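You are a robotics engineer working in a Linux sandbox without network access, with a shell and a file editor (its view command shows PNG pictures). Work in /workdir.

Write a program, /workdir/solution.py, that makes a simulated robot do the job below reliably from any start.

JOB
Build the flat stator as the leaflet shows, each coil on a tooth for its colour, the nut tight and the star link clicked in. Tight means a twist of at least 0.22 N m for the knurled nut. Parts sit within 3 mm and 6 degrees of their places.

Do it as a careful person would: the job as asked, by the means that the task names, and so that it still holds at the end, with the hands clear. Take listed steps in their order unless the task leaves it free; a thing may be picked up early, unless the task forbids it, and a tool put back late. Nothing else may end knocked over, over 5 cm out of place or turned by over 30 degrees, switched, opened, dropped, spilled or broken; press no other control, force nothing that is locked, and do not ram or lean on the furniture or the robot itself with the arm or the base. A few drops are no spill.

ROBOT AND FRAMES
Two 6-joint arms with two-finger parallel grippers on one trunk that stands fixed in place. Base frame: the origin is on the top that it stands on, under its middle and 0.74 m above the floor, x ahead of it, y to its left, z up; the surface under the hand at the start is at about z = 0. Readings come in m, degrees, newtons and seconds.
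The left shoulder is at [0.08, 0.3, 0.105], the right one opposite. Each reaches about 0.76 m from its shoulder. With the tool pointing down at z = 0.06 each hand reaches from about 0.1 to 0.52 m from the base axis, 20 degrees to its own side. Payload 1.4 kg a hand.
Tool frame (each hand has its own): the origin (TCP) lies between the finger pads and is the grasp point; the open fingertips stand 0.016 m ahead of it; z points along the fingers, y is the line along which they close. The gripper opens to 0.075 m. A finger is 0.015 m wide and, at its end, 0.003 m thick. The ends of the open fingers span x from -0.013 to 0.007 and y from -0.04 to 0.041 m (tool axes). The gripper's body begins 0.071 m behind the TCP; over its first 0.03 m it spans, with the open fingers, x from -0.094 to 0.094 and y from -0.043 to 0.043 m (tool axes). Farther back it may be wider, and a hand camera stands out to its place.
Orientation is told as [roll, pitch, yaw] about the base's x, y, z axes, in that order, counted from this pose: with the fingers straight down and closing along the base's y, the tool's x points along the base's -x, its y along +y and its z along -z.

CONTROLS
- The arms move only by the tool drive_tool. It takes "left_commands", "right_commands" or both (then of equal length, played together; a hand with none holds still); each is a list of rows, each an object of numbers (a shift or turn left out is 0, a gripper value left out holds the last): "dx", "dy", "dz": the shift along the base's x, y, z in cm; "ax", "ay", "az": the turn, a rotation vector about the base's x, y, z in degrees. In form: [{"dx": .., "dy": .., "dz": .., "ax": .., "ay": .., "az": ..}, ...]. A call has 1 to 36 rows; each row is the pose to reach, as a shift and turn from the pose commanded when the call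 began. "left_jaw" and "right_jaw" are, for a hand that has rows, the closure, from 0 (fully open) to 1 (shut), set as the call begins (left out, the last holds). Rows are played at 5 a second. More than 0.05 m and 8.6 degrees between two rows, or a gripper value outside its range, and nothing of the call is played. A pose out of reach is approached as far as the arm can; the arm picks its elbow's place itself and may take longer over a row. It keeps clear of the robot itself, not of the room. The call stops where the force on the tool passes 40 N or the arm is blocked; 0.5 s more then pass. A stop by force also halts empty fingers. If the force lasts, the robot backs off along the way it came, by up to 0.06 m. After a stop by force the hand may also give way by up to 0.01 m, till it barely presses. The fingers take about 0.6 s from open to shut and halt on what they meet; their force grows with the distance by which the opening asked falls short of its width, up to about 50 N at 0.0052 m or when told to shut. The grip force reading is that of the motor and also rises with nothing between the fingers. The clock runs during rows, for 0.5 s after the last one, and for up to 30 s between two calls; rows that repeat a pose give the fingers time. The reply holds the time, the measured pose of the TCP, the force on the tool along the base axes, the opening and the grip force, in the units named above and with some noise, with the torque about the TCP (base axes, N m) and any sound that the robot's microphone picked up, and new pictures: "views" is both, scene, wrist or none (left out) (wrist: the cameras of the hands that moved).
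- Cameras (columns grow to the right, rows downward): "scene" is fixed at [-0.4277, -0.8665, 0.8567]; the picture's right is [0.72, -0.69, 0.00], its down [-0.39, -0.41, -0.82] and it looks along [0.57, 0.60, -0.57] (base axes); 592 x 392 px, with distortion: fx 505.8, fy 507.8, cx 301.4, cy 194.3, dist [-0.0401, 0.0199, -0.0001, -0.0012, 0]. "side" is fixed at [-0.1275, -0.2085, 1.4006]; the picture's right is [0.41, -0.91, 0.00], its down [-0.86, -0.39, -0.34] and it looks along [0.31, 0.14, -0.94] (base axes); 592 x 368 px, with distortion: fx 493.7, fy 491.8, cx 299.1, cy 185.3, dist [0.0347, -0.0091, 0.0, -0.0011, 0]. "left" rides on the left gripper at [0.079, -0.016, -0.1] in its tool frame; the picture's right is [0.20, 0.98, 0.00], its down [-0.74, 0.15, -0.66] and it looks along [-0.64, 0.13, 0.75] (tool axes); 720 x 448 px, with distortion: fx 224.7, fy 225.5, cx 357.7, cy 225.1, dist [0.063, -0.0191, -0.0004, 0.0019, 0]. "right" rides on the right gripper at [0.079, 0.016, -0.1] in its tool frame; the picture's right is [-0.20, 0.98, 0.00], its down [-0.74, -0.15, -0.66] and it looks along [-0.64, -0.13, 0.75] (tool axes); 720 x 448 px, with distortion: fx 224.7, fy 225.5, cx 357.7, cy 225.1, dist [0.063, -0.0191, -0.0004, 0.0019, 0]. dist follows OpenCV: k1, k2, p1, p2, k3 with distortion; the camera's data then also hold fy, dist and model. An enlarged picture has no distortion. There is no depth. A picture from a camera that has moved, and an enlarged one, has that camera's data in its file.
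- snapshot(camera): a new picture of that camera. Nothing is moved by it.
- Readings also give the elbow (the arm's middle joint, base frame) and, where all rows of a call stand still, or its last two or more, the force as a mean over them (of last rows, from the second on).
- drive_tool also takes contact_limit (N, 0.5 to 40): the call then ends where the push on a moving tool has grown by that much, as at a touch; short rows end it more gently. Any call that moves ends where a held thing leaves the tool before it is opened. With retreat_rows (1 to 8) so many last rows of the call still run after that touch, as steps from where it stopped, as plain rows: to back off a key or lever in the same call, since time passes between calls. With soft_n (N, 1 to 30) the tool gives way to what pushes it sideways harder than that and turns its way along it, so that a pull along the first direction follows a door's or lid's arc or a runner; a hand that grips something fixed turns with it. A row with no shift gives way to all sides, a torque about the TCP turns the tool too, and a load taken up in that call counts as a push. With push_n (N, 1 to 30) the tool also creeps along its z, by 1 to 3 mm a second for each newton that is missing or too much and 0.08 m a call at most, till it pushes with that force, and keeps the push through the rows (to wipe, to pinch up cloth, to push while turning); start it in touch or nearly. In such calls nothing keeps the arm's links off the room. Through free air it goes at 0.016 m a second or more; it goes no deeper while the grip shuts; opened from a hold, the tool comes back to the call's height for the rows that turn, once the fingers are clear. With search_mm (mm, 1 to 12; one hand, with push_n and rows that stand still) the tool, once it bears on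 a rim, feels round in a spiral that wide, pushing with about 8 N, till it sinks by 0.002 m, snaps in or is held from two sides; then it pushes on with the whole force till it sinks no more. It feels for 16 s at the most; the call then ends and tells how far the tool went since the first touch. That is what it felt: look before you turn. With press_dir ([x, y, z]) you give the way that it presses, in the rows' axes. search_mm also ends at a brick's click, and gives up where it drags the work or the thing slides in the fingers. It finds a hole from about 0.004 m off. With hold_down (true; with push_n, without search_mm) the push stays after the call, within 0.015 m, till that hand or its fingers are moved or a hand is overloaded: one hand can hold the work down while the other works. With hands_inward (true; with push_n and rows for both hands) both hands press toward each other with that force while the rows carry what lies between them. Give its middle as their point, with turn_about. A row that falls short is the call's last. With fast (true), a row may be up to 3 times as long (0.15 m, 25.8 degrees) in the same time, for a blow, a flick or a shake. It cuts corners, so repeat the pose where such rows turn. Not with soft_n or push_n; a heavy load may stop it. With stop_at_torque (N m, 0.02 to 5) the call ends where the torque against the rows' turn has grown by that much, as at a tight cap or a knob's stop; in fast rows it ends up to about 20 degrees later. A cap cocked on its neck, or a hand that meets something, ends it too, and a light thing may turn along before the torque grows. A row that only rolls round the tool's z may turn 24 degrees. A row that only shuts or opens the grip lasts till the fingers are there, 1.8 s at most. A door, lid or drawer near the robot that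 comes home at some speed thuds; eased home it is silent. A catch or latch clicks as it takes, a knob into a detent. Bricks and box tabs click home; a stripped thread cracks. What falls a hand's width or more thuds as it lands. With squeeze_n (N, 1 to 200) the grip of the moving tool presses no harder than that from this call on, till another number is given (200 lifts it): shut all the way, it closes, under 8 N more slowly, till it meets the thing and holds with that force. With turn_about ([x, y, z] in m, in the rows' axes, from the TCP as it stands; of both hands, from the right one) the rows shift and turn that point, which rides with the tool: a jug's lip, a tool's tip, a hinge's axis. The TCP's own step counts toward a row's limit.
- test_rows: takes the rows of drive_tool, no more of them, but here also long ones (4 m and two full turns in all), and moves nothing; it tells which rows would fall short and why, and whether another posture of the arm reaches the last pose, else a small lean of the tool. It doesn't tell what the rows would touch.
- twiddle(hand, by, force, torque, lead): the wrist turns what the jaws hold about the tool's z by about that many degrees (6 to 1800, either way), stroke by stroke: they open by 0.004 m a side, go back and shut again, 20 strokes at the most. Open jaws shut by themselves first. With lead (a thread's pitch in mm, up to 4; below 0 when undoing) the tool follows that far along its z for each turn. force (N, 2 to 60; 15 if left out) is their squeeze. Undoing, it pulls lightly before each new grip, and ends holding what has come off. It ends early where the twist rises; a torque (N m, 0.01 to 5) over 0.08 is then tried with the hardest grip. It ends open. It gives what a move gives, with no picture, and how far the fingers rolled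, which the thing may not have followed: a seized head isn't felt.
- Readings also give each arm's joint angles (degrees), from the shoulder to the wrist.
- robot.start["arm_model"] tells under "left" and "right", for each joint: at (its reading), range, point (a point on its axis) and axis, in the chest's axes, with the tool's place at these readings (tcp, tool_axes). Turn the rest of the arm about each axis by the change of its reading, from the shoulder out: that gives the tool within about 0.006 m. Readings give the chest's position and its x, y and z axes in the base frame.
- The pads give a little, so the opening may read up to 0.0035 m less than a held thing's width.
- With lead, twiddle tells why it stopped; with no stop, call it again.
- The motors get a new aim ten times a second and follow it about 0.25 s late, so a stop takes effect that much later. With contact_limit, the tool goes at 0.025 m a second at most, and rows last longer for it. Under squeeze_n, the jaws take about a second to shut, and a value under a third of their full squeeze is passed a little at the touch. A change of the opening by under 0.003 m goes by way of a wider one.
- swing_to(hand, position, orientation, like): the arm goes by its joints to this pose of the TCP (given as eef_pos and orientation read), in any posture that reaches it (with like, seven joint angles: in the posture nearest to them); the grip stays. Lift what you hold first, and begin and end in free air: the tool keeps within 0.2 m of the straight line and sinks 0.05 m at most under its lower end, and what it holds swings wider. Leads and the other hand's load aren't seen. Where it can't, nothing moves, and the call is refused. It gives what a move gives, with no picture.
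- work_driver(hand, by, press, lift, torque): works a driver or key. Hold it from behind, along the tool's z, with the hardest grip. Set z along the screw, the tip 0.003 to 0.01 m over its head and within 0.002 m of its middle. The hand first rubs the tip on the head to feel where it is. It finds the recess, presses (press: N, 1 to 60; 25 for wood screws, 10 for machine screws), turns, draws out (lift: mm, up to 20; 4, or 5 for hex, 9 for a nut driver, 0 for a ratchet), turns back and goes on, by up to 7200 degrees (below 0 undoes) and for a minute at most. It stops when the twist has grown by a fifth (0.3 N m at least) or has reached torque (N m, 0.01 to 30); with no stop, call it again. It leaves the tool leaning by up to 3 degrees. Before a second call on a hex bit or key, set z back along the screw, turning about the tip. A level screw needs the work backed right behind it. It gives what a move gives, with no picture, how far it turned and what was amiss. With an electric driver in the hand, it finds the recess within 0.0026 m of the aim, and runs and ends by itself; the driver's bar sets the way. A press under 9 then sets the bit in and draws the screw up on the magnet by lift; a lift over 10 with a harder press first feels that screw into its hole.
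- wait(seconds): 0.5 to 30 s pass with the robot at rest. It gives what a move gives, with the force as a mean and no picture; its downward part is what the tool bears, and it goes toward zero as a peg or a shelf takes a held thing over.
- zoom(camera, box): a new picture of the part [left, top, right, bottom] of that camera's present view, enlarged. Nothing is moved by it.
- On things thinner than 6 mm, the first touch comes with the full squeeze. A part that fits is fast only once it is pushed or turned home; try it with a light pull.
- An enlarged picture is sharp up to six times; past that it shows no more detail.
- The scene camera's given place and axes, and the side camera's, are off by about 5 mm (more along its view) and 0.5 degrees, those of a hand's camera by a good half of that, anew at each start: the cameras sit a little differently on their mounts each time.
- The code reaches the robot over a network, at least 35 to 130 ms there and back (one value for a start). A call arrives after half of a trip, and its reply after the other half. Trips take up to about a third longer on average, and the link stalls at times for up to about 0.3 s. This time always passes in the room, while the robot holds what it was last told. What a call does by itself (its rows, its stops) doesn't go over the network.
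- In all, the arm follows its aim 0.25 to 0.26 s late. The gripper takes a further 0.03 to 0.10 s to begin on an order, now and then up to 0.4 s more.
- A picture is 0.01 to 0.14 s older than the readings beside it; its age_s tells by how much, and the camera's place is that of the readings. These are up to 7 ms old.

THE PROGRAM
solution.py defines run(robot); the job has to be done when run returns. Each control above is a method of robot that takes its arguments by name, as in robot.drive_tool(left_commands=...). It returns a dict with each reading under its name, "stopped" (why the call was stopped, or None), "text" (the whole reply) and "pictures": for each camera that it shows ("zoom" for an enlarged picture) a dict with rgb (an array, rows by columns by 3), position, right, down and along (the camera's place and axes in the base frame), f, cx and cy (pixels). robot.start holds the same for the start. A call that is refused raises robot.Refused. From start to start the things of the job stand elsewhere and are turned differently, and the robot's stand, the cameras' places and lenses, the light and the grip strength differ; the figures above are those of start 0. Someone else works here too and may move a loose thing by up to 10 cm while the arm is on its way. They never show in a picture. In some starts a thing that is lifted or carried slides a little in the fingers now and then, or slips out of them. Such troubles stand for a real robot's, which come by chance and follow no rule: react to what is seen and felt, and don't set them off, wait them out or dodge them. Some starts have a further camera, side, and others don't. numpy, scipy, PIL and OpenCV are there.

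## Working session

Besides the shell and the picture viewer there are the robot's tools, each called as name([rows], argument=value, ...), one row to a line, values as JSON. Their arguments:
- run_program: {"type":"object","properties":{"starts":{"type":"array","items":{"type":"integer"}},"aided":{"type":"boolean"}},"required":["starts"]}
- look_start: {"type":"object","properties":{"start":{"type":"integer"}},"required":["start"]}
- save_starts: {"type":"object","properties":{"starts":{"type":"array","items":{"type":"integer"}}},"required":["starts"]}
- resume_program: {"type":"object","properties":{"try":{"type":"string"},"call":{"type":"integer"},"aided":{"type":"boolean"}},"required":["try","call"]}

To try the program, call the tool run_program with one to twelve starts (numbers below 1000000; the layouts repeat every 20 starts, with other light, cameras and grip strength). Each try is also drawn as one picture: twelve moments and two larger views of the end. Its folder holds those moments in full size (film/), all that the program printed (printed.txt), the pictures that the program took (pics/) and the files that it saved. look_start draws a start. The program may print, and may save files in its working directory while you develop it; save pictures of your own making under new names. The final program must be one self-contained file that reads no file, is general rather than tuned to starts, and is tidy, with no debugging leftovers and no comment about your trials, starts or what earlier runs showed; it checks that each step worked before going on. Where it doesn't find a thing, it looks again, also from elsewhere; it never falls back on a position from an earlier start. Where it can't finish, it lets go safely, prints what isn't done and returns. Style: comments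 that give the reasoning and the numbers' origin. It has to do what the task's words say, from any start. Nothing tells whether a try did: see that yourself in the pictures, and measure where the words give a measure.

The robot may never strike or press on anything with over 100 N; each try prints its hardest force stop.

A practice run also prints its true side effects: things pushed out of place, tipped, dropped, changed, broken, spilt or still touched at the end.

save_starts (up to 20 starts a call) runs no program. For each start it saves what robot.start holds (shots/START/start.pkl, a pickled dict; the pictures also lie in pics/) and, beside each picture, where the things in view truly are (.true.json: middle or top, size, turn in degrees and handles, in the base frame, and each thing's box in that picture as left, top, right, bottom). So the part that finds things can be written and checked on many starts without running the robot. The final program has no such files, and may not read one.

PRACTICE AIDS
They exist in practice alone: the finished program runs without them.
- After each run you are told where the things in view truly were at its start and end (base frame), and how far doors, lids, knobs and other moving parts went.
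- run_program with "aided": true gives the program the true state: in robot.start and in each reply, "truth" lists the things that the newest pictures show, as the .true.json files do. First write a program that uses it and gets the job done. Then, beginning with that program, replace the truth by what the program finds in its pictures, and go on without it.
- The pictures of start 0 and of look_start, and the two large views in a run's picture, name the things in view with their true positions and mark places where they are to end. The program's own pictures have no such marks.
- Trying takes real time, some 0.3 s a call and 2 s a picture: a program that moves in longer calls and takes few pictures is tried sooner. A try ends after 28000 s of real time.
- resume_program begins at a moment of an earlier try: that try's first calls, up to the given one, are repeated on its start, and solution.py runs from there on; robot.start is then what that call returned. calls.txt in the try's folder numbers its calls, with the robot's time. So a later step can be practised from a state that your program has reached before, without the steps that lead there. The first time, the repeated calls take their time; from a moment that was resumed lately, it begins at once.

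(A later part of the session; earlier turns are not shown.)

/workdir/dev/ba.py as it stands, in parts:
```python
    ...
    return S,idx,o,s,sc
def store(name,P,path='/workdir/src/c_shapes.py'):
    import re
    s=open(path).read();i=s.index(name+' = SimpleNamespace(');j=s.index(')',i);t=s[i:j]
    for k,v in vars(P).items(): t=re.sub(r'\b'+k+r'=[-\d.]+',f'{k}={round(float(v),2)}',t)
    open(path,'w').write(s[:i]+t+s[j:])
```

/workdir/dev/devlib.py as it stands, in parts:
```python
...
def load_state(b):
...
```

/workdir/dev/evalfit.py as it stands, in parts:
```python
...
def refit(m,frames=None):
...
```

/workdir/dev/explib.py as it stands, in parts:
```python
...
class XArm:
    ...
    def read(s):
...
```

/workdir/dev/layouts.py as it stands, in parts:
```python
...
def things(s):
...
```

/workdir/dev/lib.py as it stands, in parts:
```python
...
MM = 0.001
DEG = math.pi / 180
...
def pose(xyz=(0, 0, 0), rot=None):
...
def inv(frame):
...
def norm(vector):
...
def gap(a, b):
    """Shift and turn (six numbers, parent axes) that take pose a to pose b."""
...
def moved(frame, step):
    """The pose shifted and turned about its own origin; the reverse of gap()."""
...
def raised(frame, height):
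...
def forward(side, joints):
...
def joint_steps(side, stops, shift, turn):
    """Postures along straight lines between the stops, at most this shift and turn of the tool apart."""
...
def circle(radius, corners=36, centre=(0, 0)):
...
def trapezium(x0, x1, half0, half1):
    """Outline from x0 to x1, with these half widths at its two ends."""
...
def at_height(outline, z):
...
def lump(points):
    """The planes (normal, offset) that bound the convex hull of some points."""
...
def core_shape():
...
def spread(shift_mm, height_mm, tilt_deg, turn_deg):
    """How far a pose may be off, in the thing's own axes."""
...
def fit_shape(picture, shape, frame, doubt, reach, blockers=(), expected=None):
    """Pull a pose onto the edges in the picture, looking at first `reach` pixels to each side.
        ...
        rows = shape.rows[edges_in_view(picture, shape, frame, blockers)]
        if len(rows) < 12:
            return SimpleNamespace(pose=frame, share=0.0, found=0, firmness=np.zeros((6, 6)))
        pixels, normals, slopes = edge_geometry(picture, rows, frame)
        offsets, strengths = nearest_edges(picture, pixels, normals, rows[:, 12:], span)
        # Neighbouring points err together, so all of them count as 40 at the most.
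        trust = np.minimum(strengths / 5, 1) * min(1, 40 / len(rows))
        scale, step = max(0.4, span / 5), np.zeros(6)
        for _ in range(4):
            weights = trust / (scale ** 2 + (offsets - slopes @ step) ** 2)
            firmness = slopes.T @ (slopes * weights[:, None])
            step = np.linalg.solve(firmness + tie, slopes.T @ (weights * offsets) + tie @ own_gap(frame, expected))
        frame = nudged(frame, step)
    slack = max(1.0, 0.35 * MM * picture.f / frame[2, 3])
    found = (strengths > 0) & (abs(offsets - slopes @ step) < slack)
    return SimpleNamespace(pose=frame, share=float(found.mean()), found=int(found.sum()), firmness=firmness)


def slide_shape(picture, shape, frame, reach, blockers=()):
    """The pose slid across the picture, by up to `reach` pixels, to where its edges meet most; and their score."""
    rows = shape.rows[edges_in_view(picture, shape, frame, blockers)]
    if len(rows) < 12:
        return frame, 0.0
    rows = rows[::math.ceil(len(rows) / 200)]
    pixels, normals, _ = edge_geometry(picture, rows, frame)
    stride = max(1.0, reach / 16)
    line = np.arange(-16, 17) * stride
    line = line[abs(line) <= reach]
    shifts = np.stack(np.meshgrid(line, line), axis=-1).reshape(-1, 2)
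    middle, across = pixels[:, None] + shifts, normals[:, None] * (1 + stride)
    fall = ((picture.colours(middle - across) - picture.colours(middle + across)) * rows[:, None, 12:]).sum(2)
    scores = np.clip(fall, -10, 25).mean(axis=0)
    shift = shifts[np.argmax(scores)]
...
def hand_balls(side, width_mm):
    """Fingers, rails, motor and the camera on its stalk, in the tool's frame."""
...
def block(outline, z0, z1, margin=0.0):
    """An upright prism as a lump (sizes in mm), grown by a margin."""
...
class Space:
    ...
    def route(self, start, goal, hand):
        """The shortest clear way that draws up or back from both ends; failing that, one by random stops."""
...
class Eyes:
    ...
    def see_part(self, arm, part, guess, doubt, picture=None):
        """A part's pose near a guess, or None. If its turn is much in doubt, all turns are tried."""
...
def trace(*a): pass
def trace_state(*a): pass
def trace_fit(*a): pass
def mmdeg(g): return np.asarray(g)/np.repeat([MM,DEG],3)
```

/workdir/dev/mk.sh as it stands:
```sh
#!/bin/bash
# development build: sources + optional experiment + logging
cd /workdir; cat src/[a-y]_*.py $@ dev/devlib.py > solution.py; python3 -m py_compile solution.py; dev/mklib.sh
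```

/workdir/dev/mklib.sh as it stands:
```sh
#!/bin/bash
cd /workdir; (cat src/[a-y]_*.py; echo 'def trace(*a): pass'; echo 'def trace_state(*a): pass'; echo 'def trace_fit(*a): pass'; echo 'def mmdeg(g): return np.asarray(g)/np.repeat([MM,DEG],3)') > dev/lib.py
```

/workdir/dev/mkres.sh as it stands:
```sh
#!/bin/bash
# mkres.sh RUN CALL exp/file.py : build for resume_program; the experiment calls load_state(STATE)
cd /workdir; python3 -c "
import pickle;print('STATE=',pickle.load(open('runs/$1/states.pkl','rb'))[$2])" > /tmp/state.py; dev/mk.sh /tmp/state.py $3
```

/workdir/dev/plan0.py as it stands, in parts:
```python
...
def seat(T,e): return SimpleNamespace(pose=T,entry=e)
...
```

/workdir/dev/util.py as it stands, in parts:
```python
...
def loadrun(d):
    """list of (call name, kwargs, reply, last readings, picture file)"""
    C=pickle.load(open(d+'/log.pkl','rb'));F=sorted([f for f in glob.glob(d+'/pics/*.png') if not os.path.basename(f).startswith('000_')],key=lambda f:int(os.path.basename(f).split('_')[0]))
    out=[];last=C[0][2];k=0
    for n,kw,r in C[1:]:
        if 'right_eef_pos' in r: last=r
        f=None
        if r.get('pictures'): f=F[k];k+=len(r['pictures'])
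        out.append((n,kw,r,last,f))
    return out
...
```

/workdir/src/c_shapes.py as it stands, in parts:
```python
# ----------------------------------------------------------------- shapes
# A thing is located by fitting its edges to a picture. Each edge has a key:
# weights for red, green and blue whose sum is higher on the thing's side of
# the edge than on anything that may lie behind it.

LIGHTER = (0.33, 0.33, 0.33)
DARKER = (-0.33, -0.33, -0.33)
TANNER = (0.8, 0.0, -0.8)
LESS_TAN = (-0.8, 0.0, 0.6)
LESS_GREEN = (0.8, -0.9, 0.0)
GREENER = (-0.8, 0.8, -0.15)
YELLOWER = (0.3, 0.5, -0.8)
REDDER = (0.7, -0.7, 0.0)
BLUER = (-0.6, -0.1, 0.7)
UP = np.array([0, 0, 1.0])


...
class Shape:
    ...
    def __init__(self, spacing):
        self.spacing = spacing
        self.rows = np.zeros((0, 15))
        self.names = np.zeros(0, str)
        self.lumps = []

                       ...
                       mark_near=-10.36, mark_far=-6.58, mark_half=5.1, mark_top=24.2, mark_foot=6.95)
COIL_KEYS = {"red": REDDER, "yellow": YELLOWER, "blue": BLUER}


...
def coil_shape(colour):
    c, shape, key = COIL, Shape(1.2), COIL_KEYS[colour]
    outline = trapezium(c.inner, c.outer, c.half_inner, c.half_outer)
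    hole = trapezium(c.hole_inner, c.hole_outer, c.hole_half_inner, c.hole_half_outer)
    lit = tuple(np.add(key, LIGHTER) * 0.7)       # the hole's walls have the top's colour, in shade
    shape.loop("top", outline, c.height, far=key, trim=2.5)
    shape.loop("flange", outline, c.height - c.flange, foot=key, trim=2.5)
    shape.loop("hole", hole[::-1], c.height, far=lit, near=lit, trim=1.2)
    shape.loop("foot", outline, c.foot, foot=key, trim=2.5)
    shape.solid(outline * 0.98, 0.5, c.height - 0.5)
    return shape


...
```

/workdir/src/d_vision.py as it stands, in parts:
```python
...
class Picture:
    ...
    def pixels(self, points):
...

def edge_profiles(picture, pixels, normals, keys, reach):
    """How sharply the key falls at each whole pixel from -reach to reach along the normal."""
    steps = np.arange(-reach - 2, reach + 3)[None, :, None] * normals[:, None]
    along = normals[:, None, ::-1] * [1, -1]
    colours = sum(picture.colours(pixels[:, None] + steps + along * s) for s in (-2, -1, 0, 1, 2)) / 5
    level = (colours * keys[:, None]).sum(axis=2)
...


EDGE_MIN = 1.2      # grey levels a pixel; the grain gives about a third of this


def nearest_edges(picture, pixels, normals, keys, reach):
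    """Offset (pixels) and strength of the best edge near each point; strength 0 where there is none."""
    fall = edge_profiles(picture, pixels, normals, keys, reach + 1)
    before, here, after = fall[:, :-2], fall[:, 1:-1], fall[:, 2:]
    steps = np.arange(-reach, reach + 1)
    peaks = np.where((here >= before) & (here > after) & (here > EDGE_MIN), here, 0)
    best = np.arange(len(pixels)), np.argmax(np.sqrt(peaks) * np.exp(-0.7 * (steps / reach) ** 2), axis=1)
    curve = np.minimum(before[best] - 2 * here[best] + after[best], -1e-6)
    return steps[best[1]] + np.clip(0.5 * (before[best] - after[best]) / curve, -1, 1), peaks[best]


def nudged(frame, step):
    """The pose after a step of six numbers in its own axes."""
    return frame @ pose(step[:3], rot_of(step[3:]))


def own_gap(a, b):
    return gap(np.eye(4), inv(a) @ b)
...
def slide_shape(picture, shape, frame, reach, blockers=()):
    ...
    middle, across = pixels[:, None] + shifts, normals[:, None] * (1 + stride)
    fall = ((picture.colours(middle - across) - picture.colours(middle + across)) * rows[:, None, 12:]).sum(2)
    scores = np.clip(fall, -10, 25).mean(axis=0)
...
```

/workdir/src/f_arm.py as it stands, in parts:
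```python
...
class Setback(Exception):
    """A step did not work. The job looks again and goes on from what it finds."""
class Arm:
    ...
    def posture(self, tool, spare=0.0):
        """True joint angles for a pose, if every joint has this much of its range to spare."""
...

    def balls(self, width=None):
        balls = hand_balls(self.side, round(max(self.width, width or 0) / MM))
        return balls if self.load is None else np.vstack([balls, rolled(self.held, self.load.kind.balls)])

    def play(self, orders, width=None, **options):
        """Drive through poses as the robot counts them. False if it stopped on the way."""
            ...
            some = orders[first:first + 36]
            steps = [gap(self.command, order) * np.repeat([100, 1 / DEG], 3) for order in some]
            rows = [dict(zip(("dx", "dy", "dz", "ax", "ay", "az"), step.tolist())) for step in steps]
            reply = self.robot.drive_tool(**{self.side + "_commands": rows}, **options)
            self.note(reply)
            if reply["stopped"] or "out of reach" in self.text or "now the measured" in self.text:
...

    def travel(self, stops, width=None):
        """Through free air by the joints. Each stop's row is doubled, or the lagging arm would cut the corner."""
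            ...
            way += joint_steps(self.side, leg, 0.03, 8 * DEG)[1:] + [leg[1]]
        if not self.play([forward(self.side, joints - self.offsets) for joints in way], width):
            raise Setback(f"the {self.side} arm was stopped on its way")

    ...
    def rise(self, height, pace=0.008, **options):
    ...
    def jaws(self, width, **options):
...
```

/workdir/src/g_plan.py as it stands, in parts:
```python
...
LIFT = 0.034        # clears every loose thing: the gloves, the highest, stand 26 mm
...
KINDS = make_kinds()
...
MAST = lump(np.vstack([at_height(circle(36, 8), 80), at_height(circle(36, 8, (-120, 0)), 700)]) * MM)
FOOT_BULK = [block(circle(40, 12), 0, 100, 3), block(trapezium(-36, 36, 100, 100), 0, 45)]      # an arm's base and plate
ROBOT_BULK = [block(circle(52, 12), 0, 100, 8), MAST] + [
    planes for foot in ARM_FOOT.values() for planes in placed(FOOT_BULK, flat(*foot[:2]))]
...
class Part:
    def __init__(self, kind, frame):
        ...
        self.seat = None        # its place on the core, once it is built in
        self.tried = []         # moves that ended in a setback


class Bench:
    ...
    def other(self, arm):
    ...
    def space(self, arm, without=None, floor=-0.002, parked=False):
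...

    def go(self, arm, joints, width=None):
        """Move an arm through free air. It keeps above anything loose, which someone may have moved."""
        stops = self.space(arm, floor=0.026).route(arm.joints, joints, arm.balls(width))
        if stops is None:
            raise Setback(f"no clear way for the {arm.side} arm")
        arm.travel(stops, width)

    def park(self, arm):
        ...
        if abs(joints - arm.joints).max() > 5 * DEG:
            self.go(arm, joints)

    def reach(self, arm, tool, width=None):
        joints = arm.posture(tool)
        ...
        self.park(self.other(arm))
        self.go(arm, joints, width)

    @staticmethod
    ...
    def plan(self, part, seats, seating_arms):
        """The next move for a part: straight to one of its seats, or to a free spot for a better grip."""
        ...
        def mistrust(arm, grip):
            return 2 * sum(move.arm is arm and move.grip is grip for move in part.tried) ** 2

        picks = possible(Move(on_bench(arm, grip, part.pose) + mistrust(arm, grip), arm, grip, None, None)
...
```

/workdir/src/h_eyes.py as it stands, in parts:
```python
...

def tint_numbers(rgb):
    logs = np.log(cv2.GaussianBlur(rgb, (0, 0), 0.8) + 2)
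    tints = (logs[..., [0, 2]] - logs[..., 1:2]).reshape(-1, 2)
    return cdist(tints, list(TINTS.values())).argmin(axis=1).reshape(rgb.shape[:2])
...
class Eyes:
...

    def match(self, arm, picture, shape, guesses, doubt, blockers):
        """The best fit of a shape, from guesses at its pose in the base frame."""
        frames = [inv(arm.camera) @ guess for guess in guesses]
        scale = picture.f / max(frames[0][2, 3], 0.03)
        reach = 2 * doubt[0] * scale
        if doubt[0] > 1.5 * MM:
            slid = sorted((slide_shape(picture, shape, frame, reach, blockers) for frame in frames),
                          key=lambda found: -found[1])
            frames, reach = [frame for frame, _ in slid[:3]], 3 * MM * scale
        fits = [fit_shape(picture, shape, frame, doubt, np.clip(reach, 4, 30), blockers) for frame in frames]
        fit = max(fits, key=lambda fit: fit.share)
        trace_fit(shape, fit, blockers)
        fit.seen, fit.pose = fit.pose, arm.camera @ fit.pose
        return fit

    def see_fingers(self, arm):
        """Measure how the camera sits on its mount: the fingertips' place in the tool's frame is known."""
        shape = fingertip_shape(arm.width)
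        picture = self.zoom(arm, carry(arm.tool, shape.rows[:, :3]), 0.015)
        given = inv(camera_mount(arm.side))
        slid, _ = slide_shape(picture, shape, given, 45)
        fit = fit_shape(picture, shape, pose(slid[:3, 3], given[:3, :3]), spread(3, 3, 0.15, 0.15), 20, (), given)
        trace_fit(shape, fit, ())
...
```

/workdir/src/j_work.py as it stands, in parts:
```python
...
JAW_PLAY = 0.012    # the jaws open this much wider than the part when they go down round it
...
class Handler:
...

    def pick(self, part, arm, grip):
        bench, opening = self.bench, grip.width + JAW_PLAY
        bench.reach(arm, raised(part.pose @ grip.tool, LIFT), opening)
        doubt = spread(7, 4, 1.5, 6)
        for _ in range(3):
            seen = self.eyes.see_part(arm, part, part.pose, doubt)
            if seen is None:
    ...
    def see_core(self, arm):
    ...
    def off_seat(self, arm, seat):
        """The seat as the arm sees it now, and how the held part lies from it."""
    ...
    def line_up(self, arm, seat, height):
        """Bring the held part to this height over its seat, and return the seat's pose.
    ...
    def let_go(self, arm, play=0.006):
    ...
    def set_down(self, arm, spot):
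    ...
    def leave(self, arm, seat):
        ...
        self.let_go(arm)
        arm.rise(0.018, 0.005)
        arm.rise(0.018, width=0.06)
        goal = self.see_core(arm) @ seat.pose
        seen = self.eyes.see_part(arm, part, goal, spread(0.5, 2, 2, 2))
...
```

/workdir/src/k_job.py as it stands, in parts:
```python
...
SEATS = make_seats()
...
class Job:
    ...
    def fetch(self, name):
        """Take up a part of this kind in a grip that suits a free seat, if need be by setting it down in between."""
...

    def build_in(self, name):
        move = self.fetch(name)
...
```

```bash
cd /workdir; cat > dev/ed.py <<'E'
def sub(f,a,b,n=1):
    f='/workdir/src/'+f;s=open(f).read(); assert a in s,(f,a); open(f,'w').write(s.replace(a,b,n))
E
cd dev; python3 - <<'E'
from ed import sub
s=open('/workdir/src/c_shapes.py').read()
a=s.index('# A thing is located');b=s.index('UP = ')
s=s[:a]+'''# A thing is located by fitting its edges to a picture. Each edge has a key:
# weights for red, green and blue whose sum is higher on the thing's side of
# the edge than on anything that may lie behind it. If the fourth number is 1,
# the sum is above zero for the thing's own colour alone, in light or shade.

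LIGHTER = (0.33, 0.33, 0.33, 0)
DARKER = (-0.33, -0.33, -0.33, 0)
TANNER = (0.8, 0.0, -0.8, 0)
LESS_TAN = (-0.8, 0.0, 0.6, 0)
LESS_GREEN = (0.8, -0.9, 0.0, 0)
GREENER = (-0.8, 0.8, -0.15, 0)
YELLOWER = (0.3, 0.5, -0.8, 0)
REDDER = (0.7, -0.7, 0.0, 0)
COIL_KEYS = {"red": (0.8, -1.3, 0.0, 1), "yellow": (-0.35, 1.15, -1.0, 1), "blue": (-0.5, -0.2, 0.7, 1)}
'''+s[b:]
open('/workdir/src/c_shapes.py','w').write(s)
sub('c_shapes.py','COIL_KEYS = {"red": REDDER, "yellow": YELLOWER, "blue": BLUER}\n','')
sub('c_shapes.py','np.zeros((0, 15))','np.zeros((0, 16))')
sub('c_shapes.py','''lit = tuple(np.add(key, LIGHTER) * 0.7)       #''','''lit = np.add(key, LIGHTER) * [0.7, 0.7, 0.7, 0]      #''')
s=open('/workdir/src/d_vision.py').read()
a=s.index('def edge_profiles');b=s.index('def nudged')
s=s[:a]+'''EDGE_MIN = 1.2      # grey levels a pixel; the grain gives about a third of this


def nearest_edges(picture, pixels, normals, keys, reach):
    """Offset (pixels) and strength of the best edge near each point; strength 0 where there is none."""
    across = np.arange(-reach - 3, reach + 4)[None, :, None] * normals[:, None]
    along = normals[:, None, ::-1] * [1, -1]
    colours = sum(picture.colours(pixels[:, None] + across + along * s) for s in (-2, -1, 0, 1, 2)) / 5
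    level = (colours * keys[:, None, :3]).sum(axis=2)
    fall = (2 * (level[:, 1:-3] - level[:, 3:-1]) + level[:, :-4] - level[:, 4:]) / 8
    before, here, after = fall[:, :-2], fall[:, 1:-1], fall[:, 2:]
    colour_ends = (keys[:, 3:] == 0) | (level[:, :-6] > 3 + 3 * np.maximum(level[:, 6:], 0))
    peaks = np.where((here >= before) & (here > after) & (here > EDGE_MIN) & colour_ends, here, 0)
    steps = np.arange(-reach, reach + 1)
    best = np.arange(len(pixels)), np.argmax(np.sqrt(peaks) * np.exp(-0.7 * (steps / reach) ** 2), axis=1)
    curve = np.minimum(before[best] - 2 * here[best] + after[best], -1e-6)
    return steps[best[1]] + np.clip(0.5 * (before[best] - after[best]) / curve, -1, 1), peaks[best]


'''+s[b:]
s=s.replace('rows[:, None, 12:]).sum(2)','rows[:, None, 12:15]).sum(2)')
open('/workdir/src/d_vision.py','w').write(s)
E
./mklib.sh; python3 evalfit.py leave,see_load,pick,spot_parts red yellow blue
```

```text
Traceback (most recent call last):
  File "/workdir/dev/evalfit.py", line 1, in <module>
    from util import *;import lib,collections
                       ^^^^^^^^^^^^^^^^^^^^^^
  File "/workdir/dev/lib.py", line 856, in <module>
    KINDS = make_kinds()
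  File "/workdir/dev/lib.py", line 843, in make_kinds
    kinds[colour] = make_kind(colour + " coil", coil_shape(colour), [(outline, COIL.height)], grips, (0, -10, -20))
                                                ~~~~~~~~~~^^^^^^^^
  File "/workdir/dev/lib.py", line 351, in coil_shape
    shape.loop("hole", hole[::-1], c.height, far=lit, near=lit, trim=1.2)
    ~~~~~~~~~~^^^^^^^^^^^^^^^^^^^^^^^^^^^^^^^^^^^^^^^^^^^^^^^^^^^^^^^^^^^
  File "/workdir/dev/lib.py", line 256, in loop
    if far:
       ^^^
ValueError: The truth value of an array with more than one element is ambiguous. Use a.any() or a.all()
```

```bash
cd /workdir/dev; sed -i 's/lit = np.add(key, LIGHTER) \* \[0.7, 0.7, 0.7, 0\] /lit = tuple(np.add(key, LIGHTER) * [0.7, 0.7, 0.7, 0]) /' ../src/c_shapes.py; ./mklib.sh; python3 evalfit.py leave,see_load,pick,spot_parts red yellow blue
```

```text
leave red 23 dev [0.75 0.9  1.37] share [0.8 0.8 1. ] old [0.88 0.95 1.  ]
  far [('2/109', 1.4), ('5/94', 1.0), ('3/164', 0.9), ('0/120', 0.9), ('1/173', 0.9)] weak [('4/167', 0.8, 67), ('5/151', 0.8, 75), ('7/100', 0.81, 76), ('2/109', 0.83, 94)]
leave yellow 21 dev [0.8  0.98 1.04] share [0.73 0.83 1.  ] old [0.84 0.96 1.  ]
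  far [('4/191', 1.0), ('1/222', 1.0), ('0/257', 1.0), ('0/212', 0.9), ('0/184', 0.9)] weak [('5/183', 0.73, 69), ('3/222', 0.83, 78), ('5/211', 0.95, 122), ('7/189', 0.96, 90)]
leave blue 21 dev [0.84 1.25 1.48] share [0.71 0.75 0.96] old [0.68 0.86 1.  ]
  far [('7/269', 1.5), ('3/313', 1.4), ('4/349', 1.3), ('7/300', 1.1), ('5/289', 1.1)] weak [('3/313', 0.71, 67), ('4/349', 0.75, 79), ('5/289', 0.79, 84), ('2/248', 0.8, 103)]
see_load red 106 dev [0.05 0.21 0.42] share [0.79 0.85 0.98] old [0.87 0.94 1.  ]
  far [('1/144', 0.4), ('0/128', 0.4), ('7/84', 0.4), ('2/76', 0.4), ('2/96', 0.3)] weak [('4/134', 0.79, 98), ('4/148', 0.79, 98), ('7/87', 0.8, 99), ('7/90', 0.81, 100)]
see_load yellow 99 dev [0.07 0.13 0.29] share [0.87 0.9  1.  ] old [0.88 0.92 1.  ]
  far [('5/170', 0.3), ('1/181', 0.2), ('0/168', 0.2), ('3/230', 0.2), ('1/232', 0.2)] weak [('4/175', 0.87, 127), ('0/220', 0.88, 131), ('2/170', 0.88, 129), ('0/222', 0.89, 133)]
see_load blue 108 dev [0.   0.01 4.67] share [0.83 0.92 1.  ] old [0.83 0.92 1.  ]
  far [('0/311', 4.7), ('3/300', 0.0), ('0/288', 0.0), ('1/286', 0.0), ('0/266', 0.0)] weak [('7/256', 0.83, 123), ('1/307', 0.86, 126), ('3/300', 0.89, 110), ('5/261', 0.91, 131)]
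pick red 49 dev [0.04 0.31 5.06] share [0.   0.84 1.  ] old [0. 1. 1.]
  far [('4/142', 5.1), ('4/144', 5.1), ('2/72', 4.1), ('4/140', 0.9), ('7/72', 0.9)] weak [('7/72', 0.0, 0), ('4/140', 0.79, 109), ('2/72', 0.83, 115), ('2/92', 0.84, 136)]
pick yellow 55 dev [0.1  0.28 0.47] share [0.92 1.   1.  ] old [1. 1. 1.]
  far [('2/183', 0.5), ('0/229', 0.4), ('1/175', 0.3), ('2/185', 0.3), ('5/186', 0.3)] weak [('7/193', 0.92, 214), ('0/164', 1.0, 138), ('0/187', 1.0, 173), ('0/189', 1.0, 173)]
pick blue 49 dev [0.01 0.02 0.05] share [1. 1. 1.] old [1. 1. 1.]
  far [('3/294', 0.1), ('3/296', 0.0), ('5/320', 0.0), ('0/279', 0.0), ('1/301', 0.0)] weak [('0/259', 1.0, 173), ('0/279', 1.0, 138), ('0/281', 1.0, 138), ('0/301', 1.0, 173)]
spot_parts red 26 dev [0.35 2.73 6.36] share [0.57 0.72 0.97] old [0.87 0.88 1.  ]
  far [('3/36', 6.4), ('0/35', 3.8), ('7/75', 3.4), ('6/36', 2.1), ('2/51', 1.8)] weak [('3/36', 0.57, 136), ('4/47', 0.72, 166), ('7/75', 0.75, 129), ('6/49', 0.77, 178)]
spot_parts yellow 33 dev [ 0.48  6.88 11.71] share [0.09 0.11 1.  ] old [0.1  0.12 1.  ]
  far [('4/49', 11.7), ('3/48', 7.7), ('5/39', 7.5), ('1/40', 6.9), ('0/46', 6.8)] weak [('5/39', 0.09, 20), ('4/49', 0.11, 21), ('2/44', 0.12, 21), ('0/46', 0.12, 25)]
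spot_parts blue 24 dev [0.03 0.07 0.12] share [0.99 1.   1.  ] old [0.99 1.   1.  ]
  far [('5/46', 0.1), ('0/39', 0.1), ('3/55', 0.1), ('2/38', 0.1), ('1/47', 0.1)] weak [('7/38', 0.99, 172), ('4/40', 1.0, 231), ('0/38', 1.0, 206), ('0/39', 1.0, 206)]
```

```bash
cd /workdir/dev; python3 evalfit.py show 4/142 3/36 2/72 4/134 1/360 5/373
```

```text
(no output)
```

View /workdir/dev/m.png

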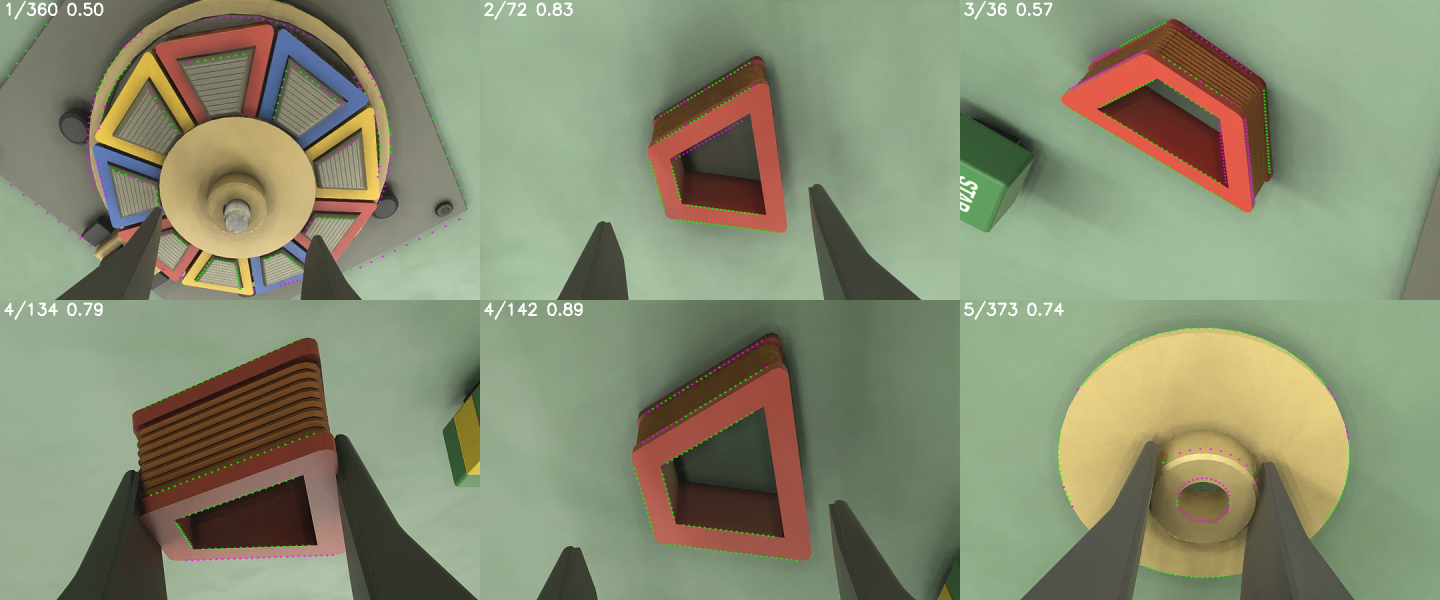

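```bash
cd /workdir/dev; python3 - <<'E'
from ed import sub
sub('c_shapes.py','''{"red": (0.8, -1.3, 0.0, 1), "yellow": (-0.35, 1.15, -1.0, 1), "blue": (-0.5, -0.2, 0.7, 1)}''','''{"red": (0.7, -0.7, 0.0, 1), "yellow": (0.3, 0.5, -0.85, 1), "blue": (-0.6, -0.1, 0.7, 1)}''')
sub('c_shapes.py','''# the sum is above zero for the thing's own colour alone, in light or shade.''','''# the sum must also be above zero there, which rules out the edges of grey things.''')
sub('d_vision.py','''colour_ends = (keys[:, 3:] == 0) | (level[:, :-6] > 3 + 3 * np.maximum(level[:, 6:], 0))''','''coloured = (keys[:, 3:] == 0) | (level[:, :-6] > 4)''')
sub('d_vision.py','& colour_ends,','& coloured,')
E
./mklib.sh; python3 evalfit.py leave,see_load,pick red yellow blue | grep -v '^  far'
cat > evalcore.py <<'E'
from evalfit import *
rng=np.random.default_rng(0);R=[]
for m in M:
    if m['kind']==sys.argv[1] and m['tag'] in('leave','off_seat','see_load','pick') and m['i']>int(sys.argv[2]):
        for k in range(2):
            base=m['seen'] if m['share']>.8 else m['frames'][0]
            f=refit(m,[lib.nudged(base,rng.normal(size=6)*m['doubt']*.7)]);g=lib.mmdeg(lib.own_gap(m['seen'],f.pose))
            R.append((lib.norm(g[:3]),f.share,f"{m['s']}/{m['i']}",m['share']))
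print(len(R),np.percentile([r[0] for r in R],[50,90,99]));print([(r[2],round(r[0],1),round(r[1],2),round(r[3],2)) for r in R if r[0]>.5])
E
python3 evalcore.py core 240; python3 evalcore.py disc 0
```

```text
leave red 23 dev [0.71 0.95 1.09] share [0.88 0.95 1.  ] old [0.88 0.95 1.  ]
leave yellow 21 dev [0.79 0.97 1.01] share [0.84 0.96 1.  ] old [0.84 0.96 1.  ]
leave blue 21 dev [0.85 1.25 1.46] share [0.71 0.75 0.93] old [0.68 0.86 1.  ]
see_load red 106 dev [0. 0. 0.] share [0.87 0.94 1.  ] old [0.87 0.94 1.  ]
see_load yellow 99 dev [0.   0.01 0.05] share [0.89 0.92 1.  ] old [0.88 0.92 1.  ]
see_load blue 108 dev [0.   0.   4.68] share [0.83 0.92 1.  ] old [0.83 0.92 1.  ]
pick red 49 dev [0. 0. 0.] share [0. 1. 1.] old [0. 1. 1.]
pick yellow 55 dev [0.01 0.03 0.04] share [1. 1. 1.] old [1. 1. 1.]
pick blue 49 dev [0. 0. 0.] share [1. 1. 1.] old [1. 1. 1.]
264 [0.02 0.06 3.03]
[('0/310', 2.1, 0.36, 0.87), ('0/350', 7.4, 0.22, 0.9), ('0/363', 1.4, 0.47, 0.88), ('1/327', 2.3, 0.5, 0.95), ('1/353', 3.7, 0.57, 0.92), ('1/360', 2.4, 0.89, 0.5), ('1/360', 0.6, 0.53, 0.5), ('1/361', 1.8, 0.86, 0.58), ('4/265', 5.0, 0.21, 0.97), ('5/348', 1.9, 0.51, 0.94), ('5/357', 2.6, 0.39, 0.96), ('5/385', 2.1, 0.56, 0.82), ('5/385', 2.6, 0.37, 0.82)]
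78 [0.01 0.04 9.9 ]
[('0/348', 1.1, 0.64, 0.93), ('0/357', 1.1, 0.65, 0.94), ('1/348', 0.6, 0.73, 0.99), ('7/303', 11.0, 0.11, 0.36), ('7/303', 9.6, 1.0, 0.36), ('7/315', 1.9, 0.69, 0.92), ('7/315', 2.1, 0.66, 0.92)]
```

```bash
cd /workdir/dev; python3 - <<'E'
from ed import sub
s=open('/workdir/src/h_eyes.py').read()
a=s.index('    def match(');b=s.index('    def see_fingers')
s=s[:a]+'''    def match(self, arm, picture, shape, guesses, doubt, blockers):
        """The best fit of a shape, from guesses at its pose in the base frame. A poor one is begun anew nearby."""
        frames = [inv(arm.camera) @ guess for guess in guesses]
        scale = picture.f / max(frames[0][2, 3], 0.03)
        reach, dice = 2 * doubt[0] * scale, np.random.default_rng(0)
        if len(frames) > 1:
            frames = sorted(frames, key=lambda frame: -slide_shape(picture, shape, frame, reach, blockers)[1])[:3]
        fits = []
        for attempt in range(7):
            guess = frames[attempt % len(frames)]
            start = guess if attempt < len(frames) else nudged(guess, dice.normal(size=6) * doubt * SCATTER)
            if doubt[0] > 1.5 * MM:
                start, _ = slide_shape(picture, shape, start, reach, blockers)
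            fits.append(fit_shape(picture, shape, start, doubt, np.clip(min(reach, 3 * MM * scale), 4, 30), blockers, guess))
            if fits[-1].share > 0.82:
                break
        fit = max(fits, key=lambda fit: fit.share)
        trace_fit(shape, fit, blockers)
        fit.seen, fit.pose = fit.pose, arm.camera @ fit.pose
        return fit

'''+s[b:]
s=s.replace('''

def tint_numbers''','''SCATTER = np.array([0.7, 0.7, 0.9, 0.5, 0.5, 0.15])     # of new beginnings of a fit, as shares of the doubt


def tint_numbers''',1)
open('/workdir/src/h_eyes.py','w').write(s)
sub('g_plan.py','''FOOT_BULK = [block(circle(40, 12), 0, 100, 3), block(trapezium(-36, 36, 100, 100), 0, 45)]      # an arm's base and plate''','''FOOT_BULK = [block(circle(40, 12), 0, 100, 3),      # an arm's base, and the room that the robot keeps over its plate
             lump(np.vstack([at_height(trapezium(-x, x, y, y), z)
                             for x, y, z in ((39, 110, 0), (39, 110, 48), (28, 100, 59))]) * MM)]''')
E
./mklib.sh; time python3 evalfit.py leave,see_load,pick,spot_parts redyellowblue discnutlink | cut -c1-200; python3 evalfit.py spot_core,find_core core | cut -c1-250; python3 evalcore.py core 240; python3 evalcore.py disc 0; python3 plan0.py 3 6 7 1
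```

```text
leave redyellowblue 65 dev [0.78 1.02 1.46] share [0.71 0.79 1.  ] old [0.68 0.87 1.  ]
  far [('7/269', 1.5), ('3/313', 1.4), ('4/349', 1.3), ('5/289', 1.2), ('7/300', 1.1)] weak [('3/313', 0.71, 67), ('4/349', 0.75, 79), ('4/300', 0.77, 65), ('0/298', 0.79, 66)]
leave discnutlink 5 dev [0.68 0.85 0.86] share [0.84 0.84 0.86] old [0.84 0.84 0.86]
  far [('5/386', 0.9), ('1/380', 0.8), ('0/364', 0.7), ('2/326', 0.6), ('7/328', 0.4)] weak [('2/326', 0.84, 131), ('0/364', 0.86, 145), ('7/328', 0.86, 134), ('1/380', 0.89, 144)]
see_load redyellowblue 313 dev [0.   0.01 4.68] share [0.83 0.92 1.  ] old [0.83 0.92 1.  ]
  far [('0/311', 4.7), ('0/285', 0.1), ('7/173', 0.1), ('1/206', 0.1), ('3/230', 0.1)] weak [('7/256', 0.83, 122), ('1/307', 0.86, 126), ('2/117', 0.87, 138), ('6/76', 0.88, 127)]
see_load discnutlink 22 dev [0.   0.01 0.01] share [0.74 0.89 0.93] old [0.74 0.89 0.93]
  far [('2/319', 0.0), ('7/315', 0.0), ('2/316', 0.0), ('1/348', 0.0), ('5/373', 0.0)] weak [('5/373', 0.74, 105), ('5/379', 0.88, 130), ('2/316', 0.9, 128), ('7/321', 0.9, 128)]
pick redyellowblue 153 dev [ 0.01  0.06 19.28] share [0. 1. 1.] old [0. 1. 1.]
  far [('7/72', 19.3), ('2/72', 1.8), ('2/183', 0.5), ('2/161', 0.1), ('4/140', 0.1)] weak [('7/72', 0.0, 0), ('0/78', 1.0, 138), ('0/80', 1.0, 138), ('0/100', 1.0, 173)]
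pick discnutlink 12 dev [0.   0.03 9.56] share [0.83 0.92 1.  ] old [0.36 0.62 1.  ]
  far [('7/303', 9.6), ('1/340', 0.0), ('0/336', 0.0), ('5/367', 0.0), ('2/307', 0.0)] weak [('1/363', 0.83, 124), ('5/369', 0.99, 160), ('1/342', 0.99, 161), ('2/307', 0.99, 172)]
spot_parts redyellowblue 83 dev [ 0.08  0.7  12.06] share [0.11 0.14 1.  ] old [0.1  0.14 1.  ]
  far [('4/49', 12.1), ('5/39', 5.7), ('3/48', 5.4), ('0/46', 5.0), ('1/40', 1.5)] weak [('5/39', 0.11, 21), ('4/49', 0.13, 27), ('6/40', 0.13, 22), ('1/40', 0.14, 23)]
spot_parts discnutlink 74 dev [ 1.58 19.63 57.12] share [0.   0.   0.43] old [0.  0.  0.4]
  far [('0/49', 57.1), ('5/42', 42.2), ('7/76', 32.3), ('0/70', 28.9), ('6/61', 28.3)] weak [('0/73', 0.0, 0), ('2/67', 0.0, 0), ('3/71', 0.0, 0), ('4/73', 0.0, 0)]
spot_core core 19 dev [ 0.    3.74 19.76] share [0.08 0.13 0.96] old [0.07 0.13 0.96]
  far [('4/5', 19.8), ('3/5', 9.9), ('4/6', 2.2), ('6/9', 0.1), ('6/5', 0.0)] weak [('3/5', 0.08, 39), ('4/5', 0.14, 59), ('4/6', 0.21, 93), ('2/5', 0.95, 457)]
find_core core 80 dev [0.   0.   0.01] share [0.92 0.93 0.97] old [0.92 0.93 0.97]
  far [('3/20', 0.0), ('6/28', 0.0), ('2/15', 0.0), ('1/32', 0.0), ('5/30', 0.0)] weak [('1/28', 0.92, 278), ('3/20', 0.92, 352), ('2/19', 0.93, 394), ('4/21', 0.93, 394)]
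264 [0.01 0.03 1.81]
[('1/360', 2.4, 0.89, 0.5), ('1/360', 2.4, 0.89, 0.5), ('1/361', 1.8, 0.86, 0.58), ('1/361', 1.8, 0.86, 0.58)]
78 [0.01 0.03 9.55]
[('0/348', 1.1, 0.65, 0.93), ('7/303', 9.6, 1.0, 0.36), ('7/303', 9.6, 1.0, 0.36), ('7/315', 1.8, 0.66, 0.92)]
3 R1 R1 l>8 R1 R1 l>7 R1 r>(30,34)16 R1 L2 R3 l>8 R1 R0 R1 R0 5s [20 20  1]
6 L1 L1 r>(-30,6)29 L1 L1 L1 l>(10,34)18 L1 R1 R2 r>8 L1 L0 R1 R1 4s [12 22  2]
7 L1 R2 r>(-30,6)38 L2 L1 R1 R2 L1 R1 R3 L0 R1 r>6 L0 3s [21 16]
1 R2 L2 r>(30,34)13 L1 R1 L1 R3 L1 L2 r>8 L2 L0 R2 r>(-30,20)10 L0 4s [25 14  3]
real	0m58.461s
user	0m59.769s
sys	0m3.613s
```

```bash
cd /workdir/dev; python3 - <<'E'
from ed import sub
s=open('/workdir/src/g_plan.py').read()
a=s.index('FOOT_BULK = ');b=s.index('ROBOT_BULK = ')
s=s[:a]+'''FOOT_BULK = [block(circle(40, 12), 0, 100, 3), block(trapezium(-36, 36, 100, 100), 0, 47)]      # an arm's base and plate
'''+s[b:]
open('/workdir/src/g_plan.py','w').write(s)
sub('g_plan.py','''    def go(self, arm, joints, width=None):
        """Move an arm through free air. It keeps above anything loose, which someone may have moved."""
        stops = self.space(arm, floor=0.026).route(arm.joints, joints, arm.balls(width))
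        if stops is None:
            raise Setback(f"no clear way for the {arm.side} arm")
        arm.travel(stops, width)
''','''    def route(self, arm, joints):
        """A way through free air. It keeps above anything loose, which someone may have moved."""
        return self.space(arm, floor=0.026).route(arm.joints, joints, arm.balls())

    def go(self, arm, joints):
        stops = self.route(arm, joints)
        if stops is None:
            raise Setback(f"no clear way for the {arm.side} arm")
        arm.travel(stops)
''')
sub('g_plan.py','''    def reach(self, arm, tool, width=None):''','''    def reach(self, arm, tool):''')
sub('g_plan.py','''        self.go(arm, joints, width)
''','''        self.go(arm, joints)
''')
sub('g_plan.py','''        self.tried = []         # moves that ended in a setback
''','''        self.tried, self.barred = [], []        # moves that ended in a setback, and those that the robot won't make
''')
sub('g_plan.py','''            return 2 * sum(move.arm is arm and move.grip is grip for move in part.tried) ** 2
''','''            tried, barred = (sum(move.arm is arm and move.grip is grip for move in moves)
                             for moves in (part.tried, part.barred))
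            return math.inf if barred else 2 * tried ** 2
''')
sub('f_arm.py','''    def balls(self, width=None):
        balls = hand_balls(self.side, round(max(self.width, width or 0) / MM))''','''    def balls(self):
        balls = hand_balls(self.side, round(self.width / MM))''')
sub('f_arm.py','''    def play(self, orders''','''    def rows(self, orders):
        steps = [gap(self.command, order) * np.repeat([100, 1 / DEG], 3) for order in orders]
        return {self.side + "_commands": [dict(zip(("dx", "dy", "dz", "ax", "ay", "az"), step.tolist())) for step in steps]}

    def may_pass(self, stops):
        """The robot keeps away from its own body by rules of its own, so it is asked."""
        way = joint_steps(self.side, stops, 0.03, 8 * DEG)[:0:-1]
        orders = [forward(self.side, joints - self.offsets) for joints in way[::len(way) // 36 + 1][::-1]]
        return "fall short" not in self.robot.test_rows(**self.rows(orders))["text"]

    def play(self, orders''')
sub('f_arm.py','''            steps = [gap(self.command, order) * np.repeat([100, 1 / DEG], 3) for order in some]
            rows = [dict(zip(("dx", "dy", "dz", "ax", "ay", "az"), step.tolist())) for step in steps]
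            reply = self.robot.drive_tool(**{self.side + "_commands": rows}, **options)
''','''            reply = self.robot.drive_tool(**self.rows(some), **options)
''')
sub('f_arm.py','def travel(self, stops, width=None):','def travel(self, stops):')
sub('f_arm.py','for joints in way], width):\n            raise Setback(f"the {self.side} arm was stopped','for joints in way]):\n            raise Setback(f"the {self.side} arm was stopped')
sub('j_work.py','''    def pick(self, part, arm, grip):
        bench, opening = self.bench, grip.width + JAW_PLAY
        bench.reach(arm, raised(part.pose @ grip.tool, LIFT), opening)
        doubt''','''    def approach(self, part, arm, grip):
        """Bring the open hand over a part. False if there is no way there and down that the robot allows."""
        self.bench.park(self.bench.other(arm))
        if abs(arm.width - grip.width - JAW_PLAY) > 0.0015:
            arm.jaws(grip.width + JAW_PLAY)
        stops = self.bench.route(arm, arm.posture(raised(part.pose @ grip.tool, LIFT)))
        if stops is None or not arm.may_pass(stops + [arm.posture(part.pose @ grip.tool)]):
            return False
        arm.travel(stops)
        return True

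    def pick(self, part, arm, grip):
        bench = self.bench
        doubt''')
sub('j_work.py','''        arm.rise(0.018, 0.005)
        arm.rise(0.018, width=0.06)
''','''        arm.rise(0.036, 0.006)
''')
s=open('/workdir/src/k_job.py').read()
a=s.index('        for _ in range(3):\n            loose');b=s.index('    def build_in')
s=s[:a]+'''        for _ in range(4):
            move, part = self.approach([part for part in bench.parts if part.kind is KINDS[name] and not part.seat], seats)
            part.tried.append(move)
            self.handler.pick(part, move.arm, move.grip)
            part.barred.clear()
            if move.seat:
                return move
            self.handler.set_down(move.arm, move.spot)
            part.tried.pop()
        raise Setback(f"no grip on the {KINDS[name].name} suits its place")

    def approach(self, parts, seats):
        """Take a hand to the part that is easiest to bring to one of the seats."""
        moves = {part: self.bench.plan(part, seats, self.bench.arms) for part in parts}
        while any(moves.values()):
            part = min(filter(moves.get, parts), key=lambda part: moves[part].cost)
            if self.handler.approach(part, moves[part].arm, moves[part].grip):
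                return moves[part], part
            trace("NOTE barred", part.pose[:2, 3] / MM, moves[part].arm.side, moves[part].cost)
            part.barred.append(moves[part])
            moves[part] = self.bench.plan(part, seats, self.bench.arms)
        raise Setback("the next part is out of sight or out of reach")

'''+s[b:]
open('/workdir/src/k_job.py','w').write(s)
E
cd /workdir; tail -12 runs/012_start2/trace.txt | cut -c1-120
cat > exp/e9.py <<'E'

def run(robot):
    job = load_state(STATE); job.eyes.core_shape = core_shape()
    for p in job.bench.parts: p.barred = []
    B, H, E = job.bench, job.handler, job.eyes
    SEATS["nut"][:] = [s for s in SEATS["nut"]]
    m = job.fetch("nut"); arm, seat = m.arm, m.seat
    B.reach(arm, raised(B.core @ seat.pose, seat.entry + 0.012) @ inv(arm.held))
    goal = H.line_up(arm, seat, seat.entry + 0.003)
    trace("joints", arm.joints / DEG); trace_state(job)
    for k in range(6):
        arm.rise(-0.0015)
        goal, off = H.off_seat(arm, seat)
        trace("probe", mmdeg(off), arm.force, mmdeg(gap(arm.tool, arm.aim)))
    part = arm.load; H.let_go(arm)
    core = H.see_core(arm); seen = E.see_part(arm, part, part.pose, spread(2, 4, 3, 3))
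    trace("free", None if seen is None else mmdeg(own_gap(core, seen)))
    trace_state(job)
E
dev/mkres.sh 012_start2 326 exp/e9.py
```

```text
307 pick clamp disc left 0 [-6.7 11.2 -2.   0.8  0.8  2.1]
309 pick clamp disc left 0 [-0.3  0.2  0.1  0.7  0.8 -0.1]
310  down [-0.6  0.1  1.6  0.  -0.1  0.2] [-0.8 -0.5  1.7]
311  shut 26.90 [-3.  -0.8  1.7]
313  held 26.90 [-0.8 -0.5  0.8 -0.6  1.   0. ]
316  line [ 2.1 -0.  36.9  0.3 -0.1 -0. ] [-3.3  3.8 -1.9]
319  line [ 0.6  0.5 27.5  0.5 -0.1  0. ] [ 2.4 -2.1  1. ]
320  enter [ 0.5  0.8 18.3  0.4 -0.  -0. ] [ 0.1 -0.3  0.9]
321  home [ 0.1  0.6  0.1  0.2 -0.  -0. ] [ 1.4 -2.6  7. ]
326  seated [ 0.3 -0.1  0.5 -0.  -0.1  0.3]
326 cal 22 0.81 [266.3 -51. ] [ 0.6  0.7  0.4  1.3 -0.7 -2.7] [-0.5  0.2  0.2  0.8  0.  -0.4]
326 STATE
```

resume_program(try="012_start2", call=326, aided=true)

```text
start 2: the program crashed; ended at 424 s after 15 calls; force stops 0; side effects: flat nut is still touched; picture: runs/015_start2/film.png
truly, at the start (base frame, m): coil middle [0.074, 0.127, 0.01], turned -52.0 degrees; coil middle [0.134, -0.233, 0.01], turned 83.0 degrees; coil middle [0.208, 0.294, 0.01], turned 168.0 degrees; coil middle [0.21, -0.342, 0.01], turned -20.0 degrees; coil middle [0.11, -0.027, 0.01], turned -72.0 degrees; coil middle [0.33, -0.2, 0.01], turned 79.0 degrees; coil middle [0.354, 0.094, 0.01], turned 179.0 degrees; coil middle [0.396, -0.053, 0.01], turned 171.0 degrees; coil middle [0.219, -0.209, 0.01], turned -27.0 degrees; clamp disc middle [0.352, 0.356, 0.008], turned -28.0 degrees; knurled nut middle [0.316, -0.339, 0.007], turned 0.0 degrees; star link middle [0.372, -0.263, 0.012], turned 176.0 degrees; work gloves middle [0.524, 0.398, 0.013], turned -82.0 degrees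; leaflet middle [0.536, -0.034, 0.133], turned -90.0 degrees; stator core middle [0.255, -0.05, 0.031], turned -90.0 degrees
truly, at the end (base frame, m): coil middle [0.293, -0.093, 0.024], turned -60.0 degrees; coil middle [0.315, -0.066, 0.024], turned -20.0 degrees; coil middle [0.23, -0.018, 0.024], turned 140.0 degrees; coil middle [0.293, -0.006, 0.024], turned 60.0 degrees; coil middle [0.259, 0.0, 0.024], turned 100.0 degrees; coil middle [0.26, -0.099, 0.024], turned -100.0 degrees; coil middle [0.218, -0.05, 0.024], turned -180.0 degrees; coil middle [0.23, -0.082, 0.024], turned -140.0 degrees; coil middle [0.315, -0.033, 0.024], turned 20.0 degrees; clamp disc middle [0.268, -0.05, 0.042], turned 12.0 degrees; knurled nut middle [0.268, -0.05, 0.078], turned 0.0 degrees; star link middle [0.372, -0.263, 0.012], turned 176.0 degrees; stator core middle [0.255, -0.05, 0.031], turned -90.0 degrees; leaflet middle [0.536, -0.034, 0.133], turned -90.0 degrees; work gloves middle [0.524, 0.398, 0.013], turned -82.0 degrees
calls 16 wall 18 cpu 1
Traceback (most recent call last):
  File "solution.py", line 1669, in run
    try: _main(_L)
         ~~~~~^^^^
  File "solution.py", line 1630, in run
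    goal = H.line_up(arm, seat, seat.entry + 0.003)
  File "solution.py", line 1456, in line_up
    goal, off = self.off_seat(arm, seat)
                ~~~~~~~~~~~~~^^^^^^^^^^^
  File "solution.py", line 1445, in off_seat
    self.see_load(arm)
    ~~~~~~~~~~~~~^^^^^
  File "solution.py", line 1433, in see_load
    raise Setback(f"the {part.kind.name} has slipped")
<run_path>.Setback: the knurled nut has slipped
```

```bash
cd /workdir/dev; cat ../runs/015_start2/trace.txt; ls ../runs/015_start2/pics | head -30; python3 fits.py 015_start2; head -3 ../runs/015_start2/calls.txt | cut -c1-200; tail -2 ../runs/015_start2/calls.txt | cut -c1-200
```

```text
5 pick knurled nut right 0 [-4.  -0.  -0.9 -0.4 -0.1  0. ]
7 pick knurled nut right 0 [-0.1 -0.6  0.1 -0.6 -0.3 -0. ]
8  down [-0.3  1.4  0.3  0.  -0.1 -0.1] [1. 0. 2.]
9  shut 33.50 [-3.  -0.2  2.6]
11  held 33.50 [-0.1  0.3 -0.4  0.1  0.7 -0. ]
365_zoom.json
365_zoom.png
371_zoom.json
371_zoom.png
373_zoom.json
373_zoom.png
377_zoom.json
377_zoom.png
379_zoom.json
379_zoom.png
380_zoom.json
380_zoom.png
381_zoom.json
381_zoom.png
5:nut0.91/116 7:nut0.77/98 11:nut0.63/71 13:cor0.86/193 14:nut0.33/37 15:nut0.29/32
1 0.1 s zoom
2 0.2 s zoom
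3 3.0 s drive_tool
340 423.4 s zoom
341 423.6 s zoom
```

```bash
cd /workdir/dev; sed -i "s/    out=\[\];last=C\[0\]\[2\];k=0/    out=[];last=C[0][2];k=max(0,len(F)-sum(len(r.get('pictures',{})) for _,_,r in C[1:]))/" util.py; python3 fits.py 015_start2 7 11 13 14
```

```text
(no output)
```

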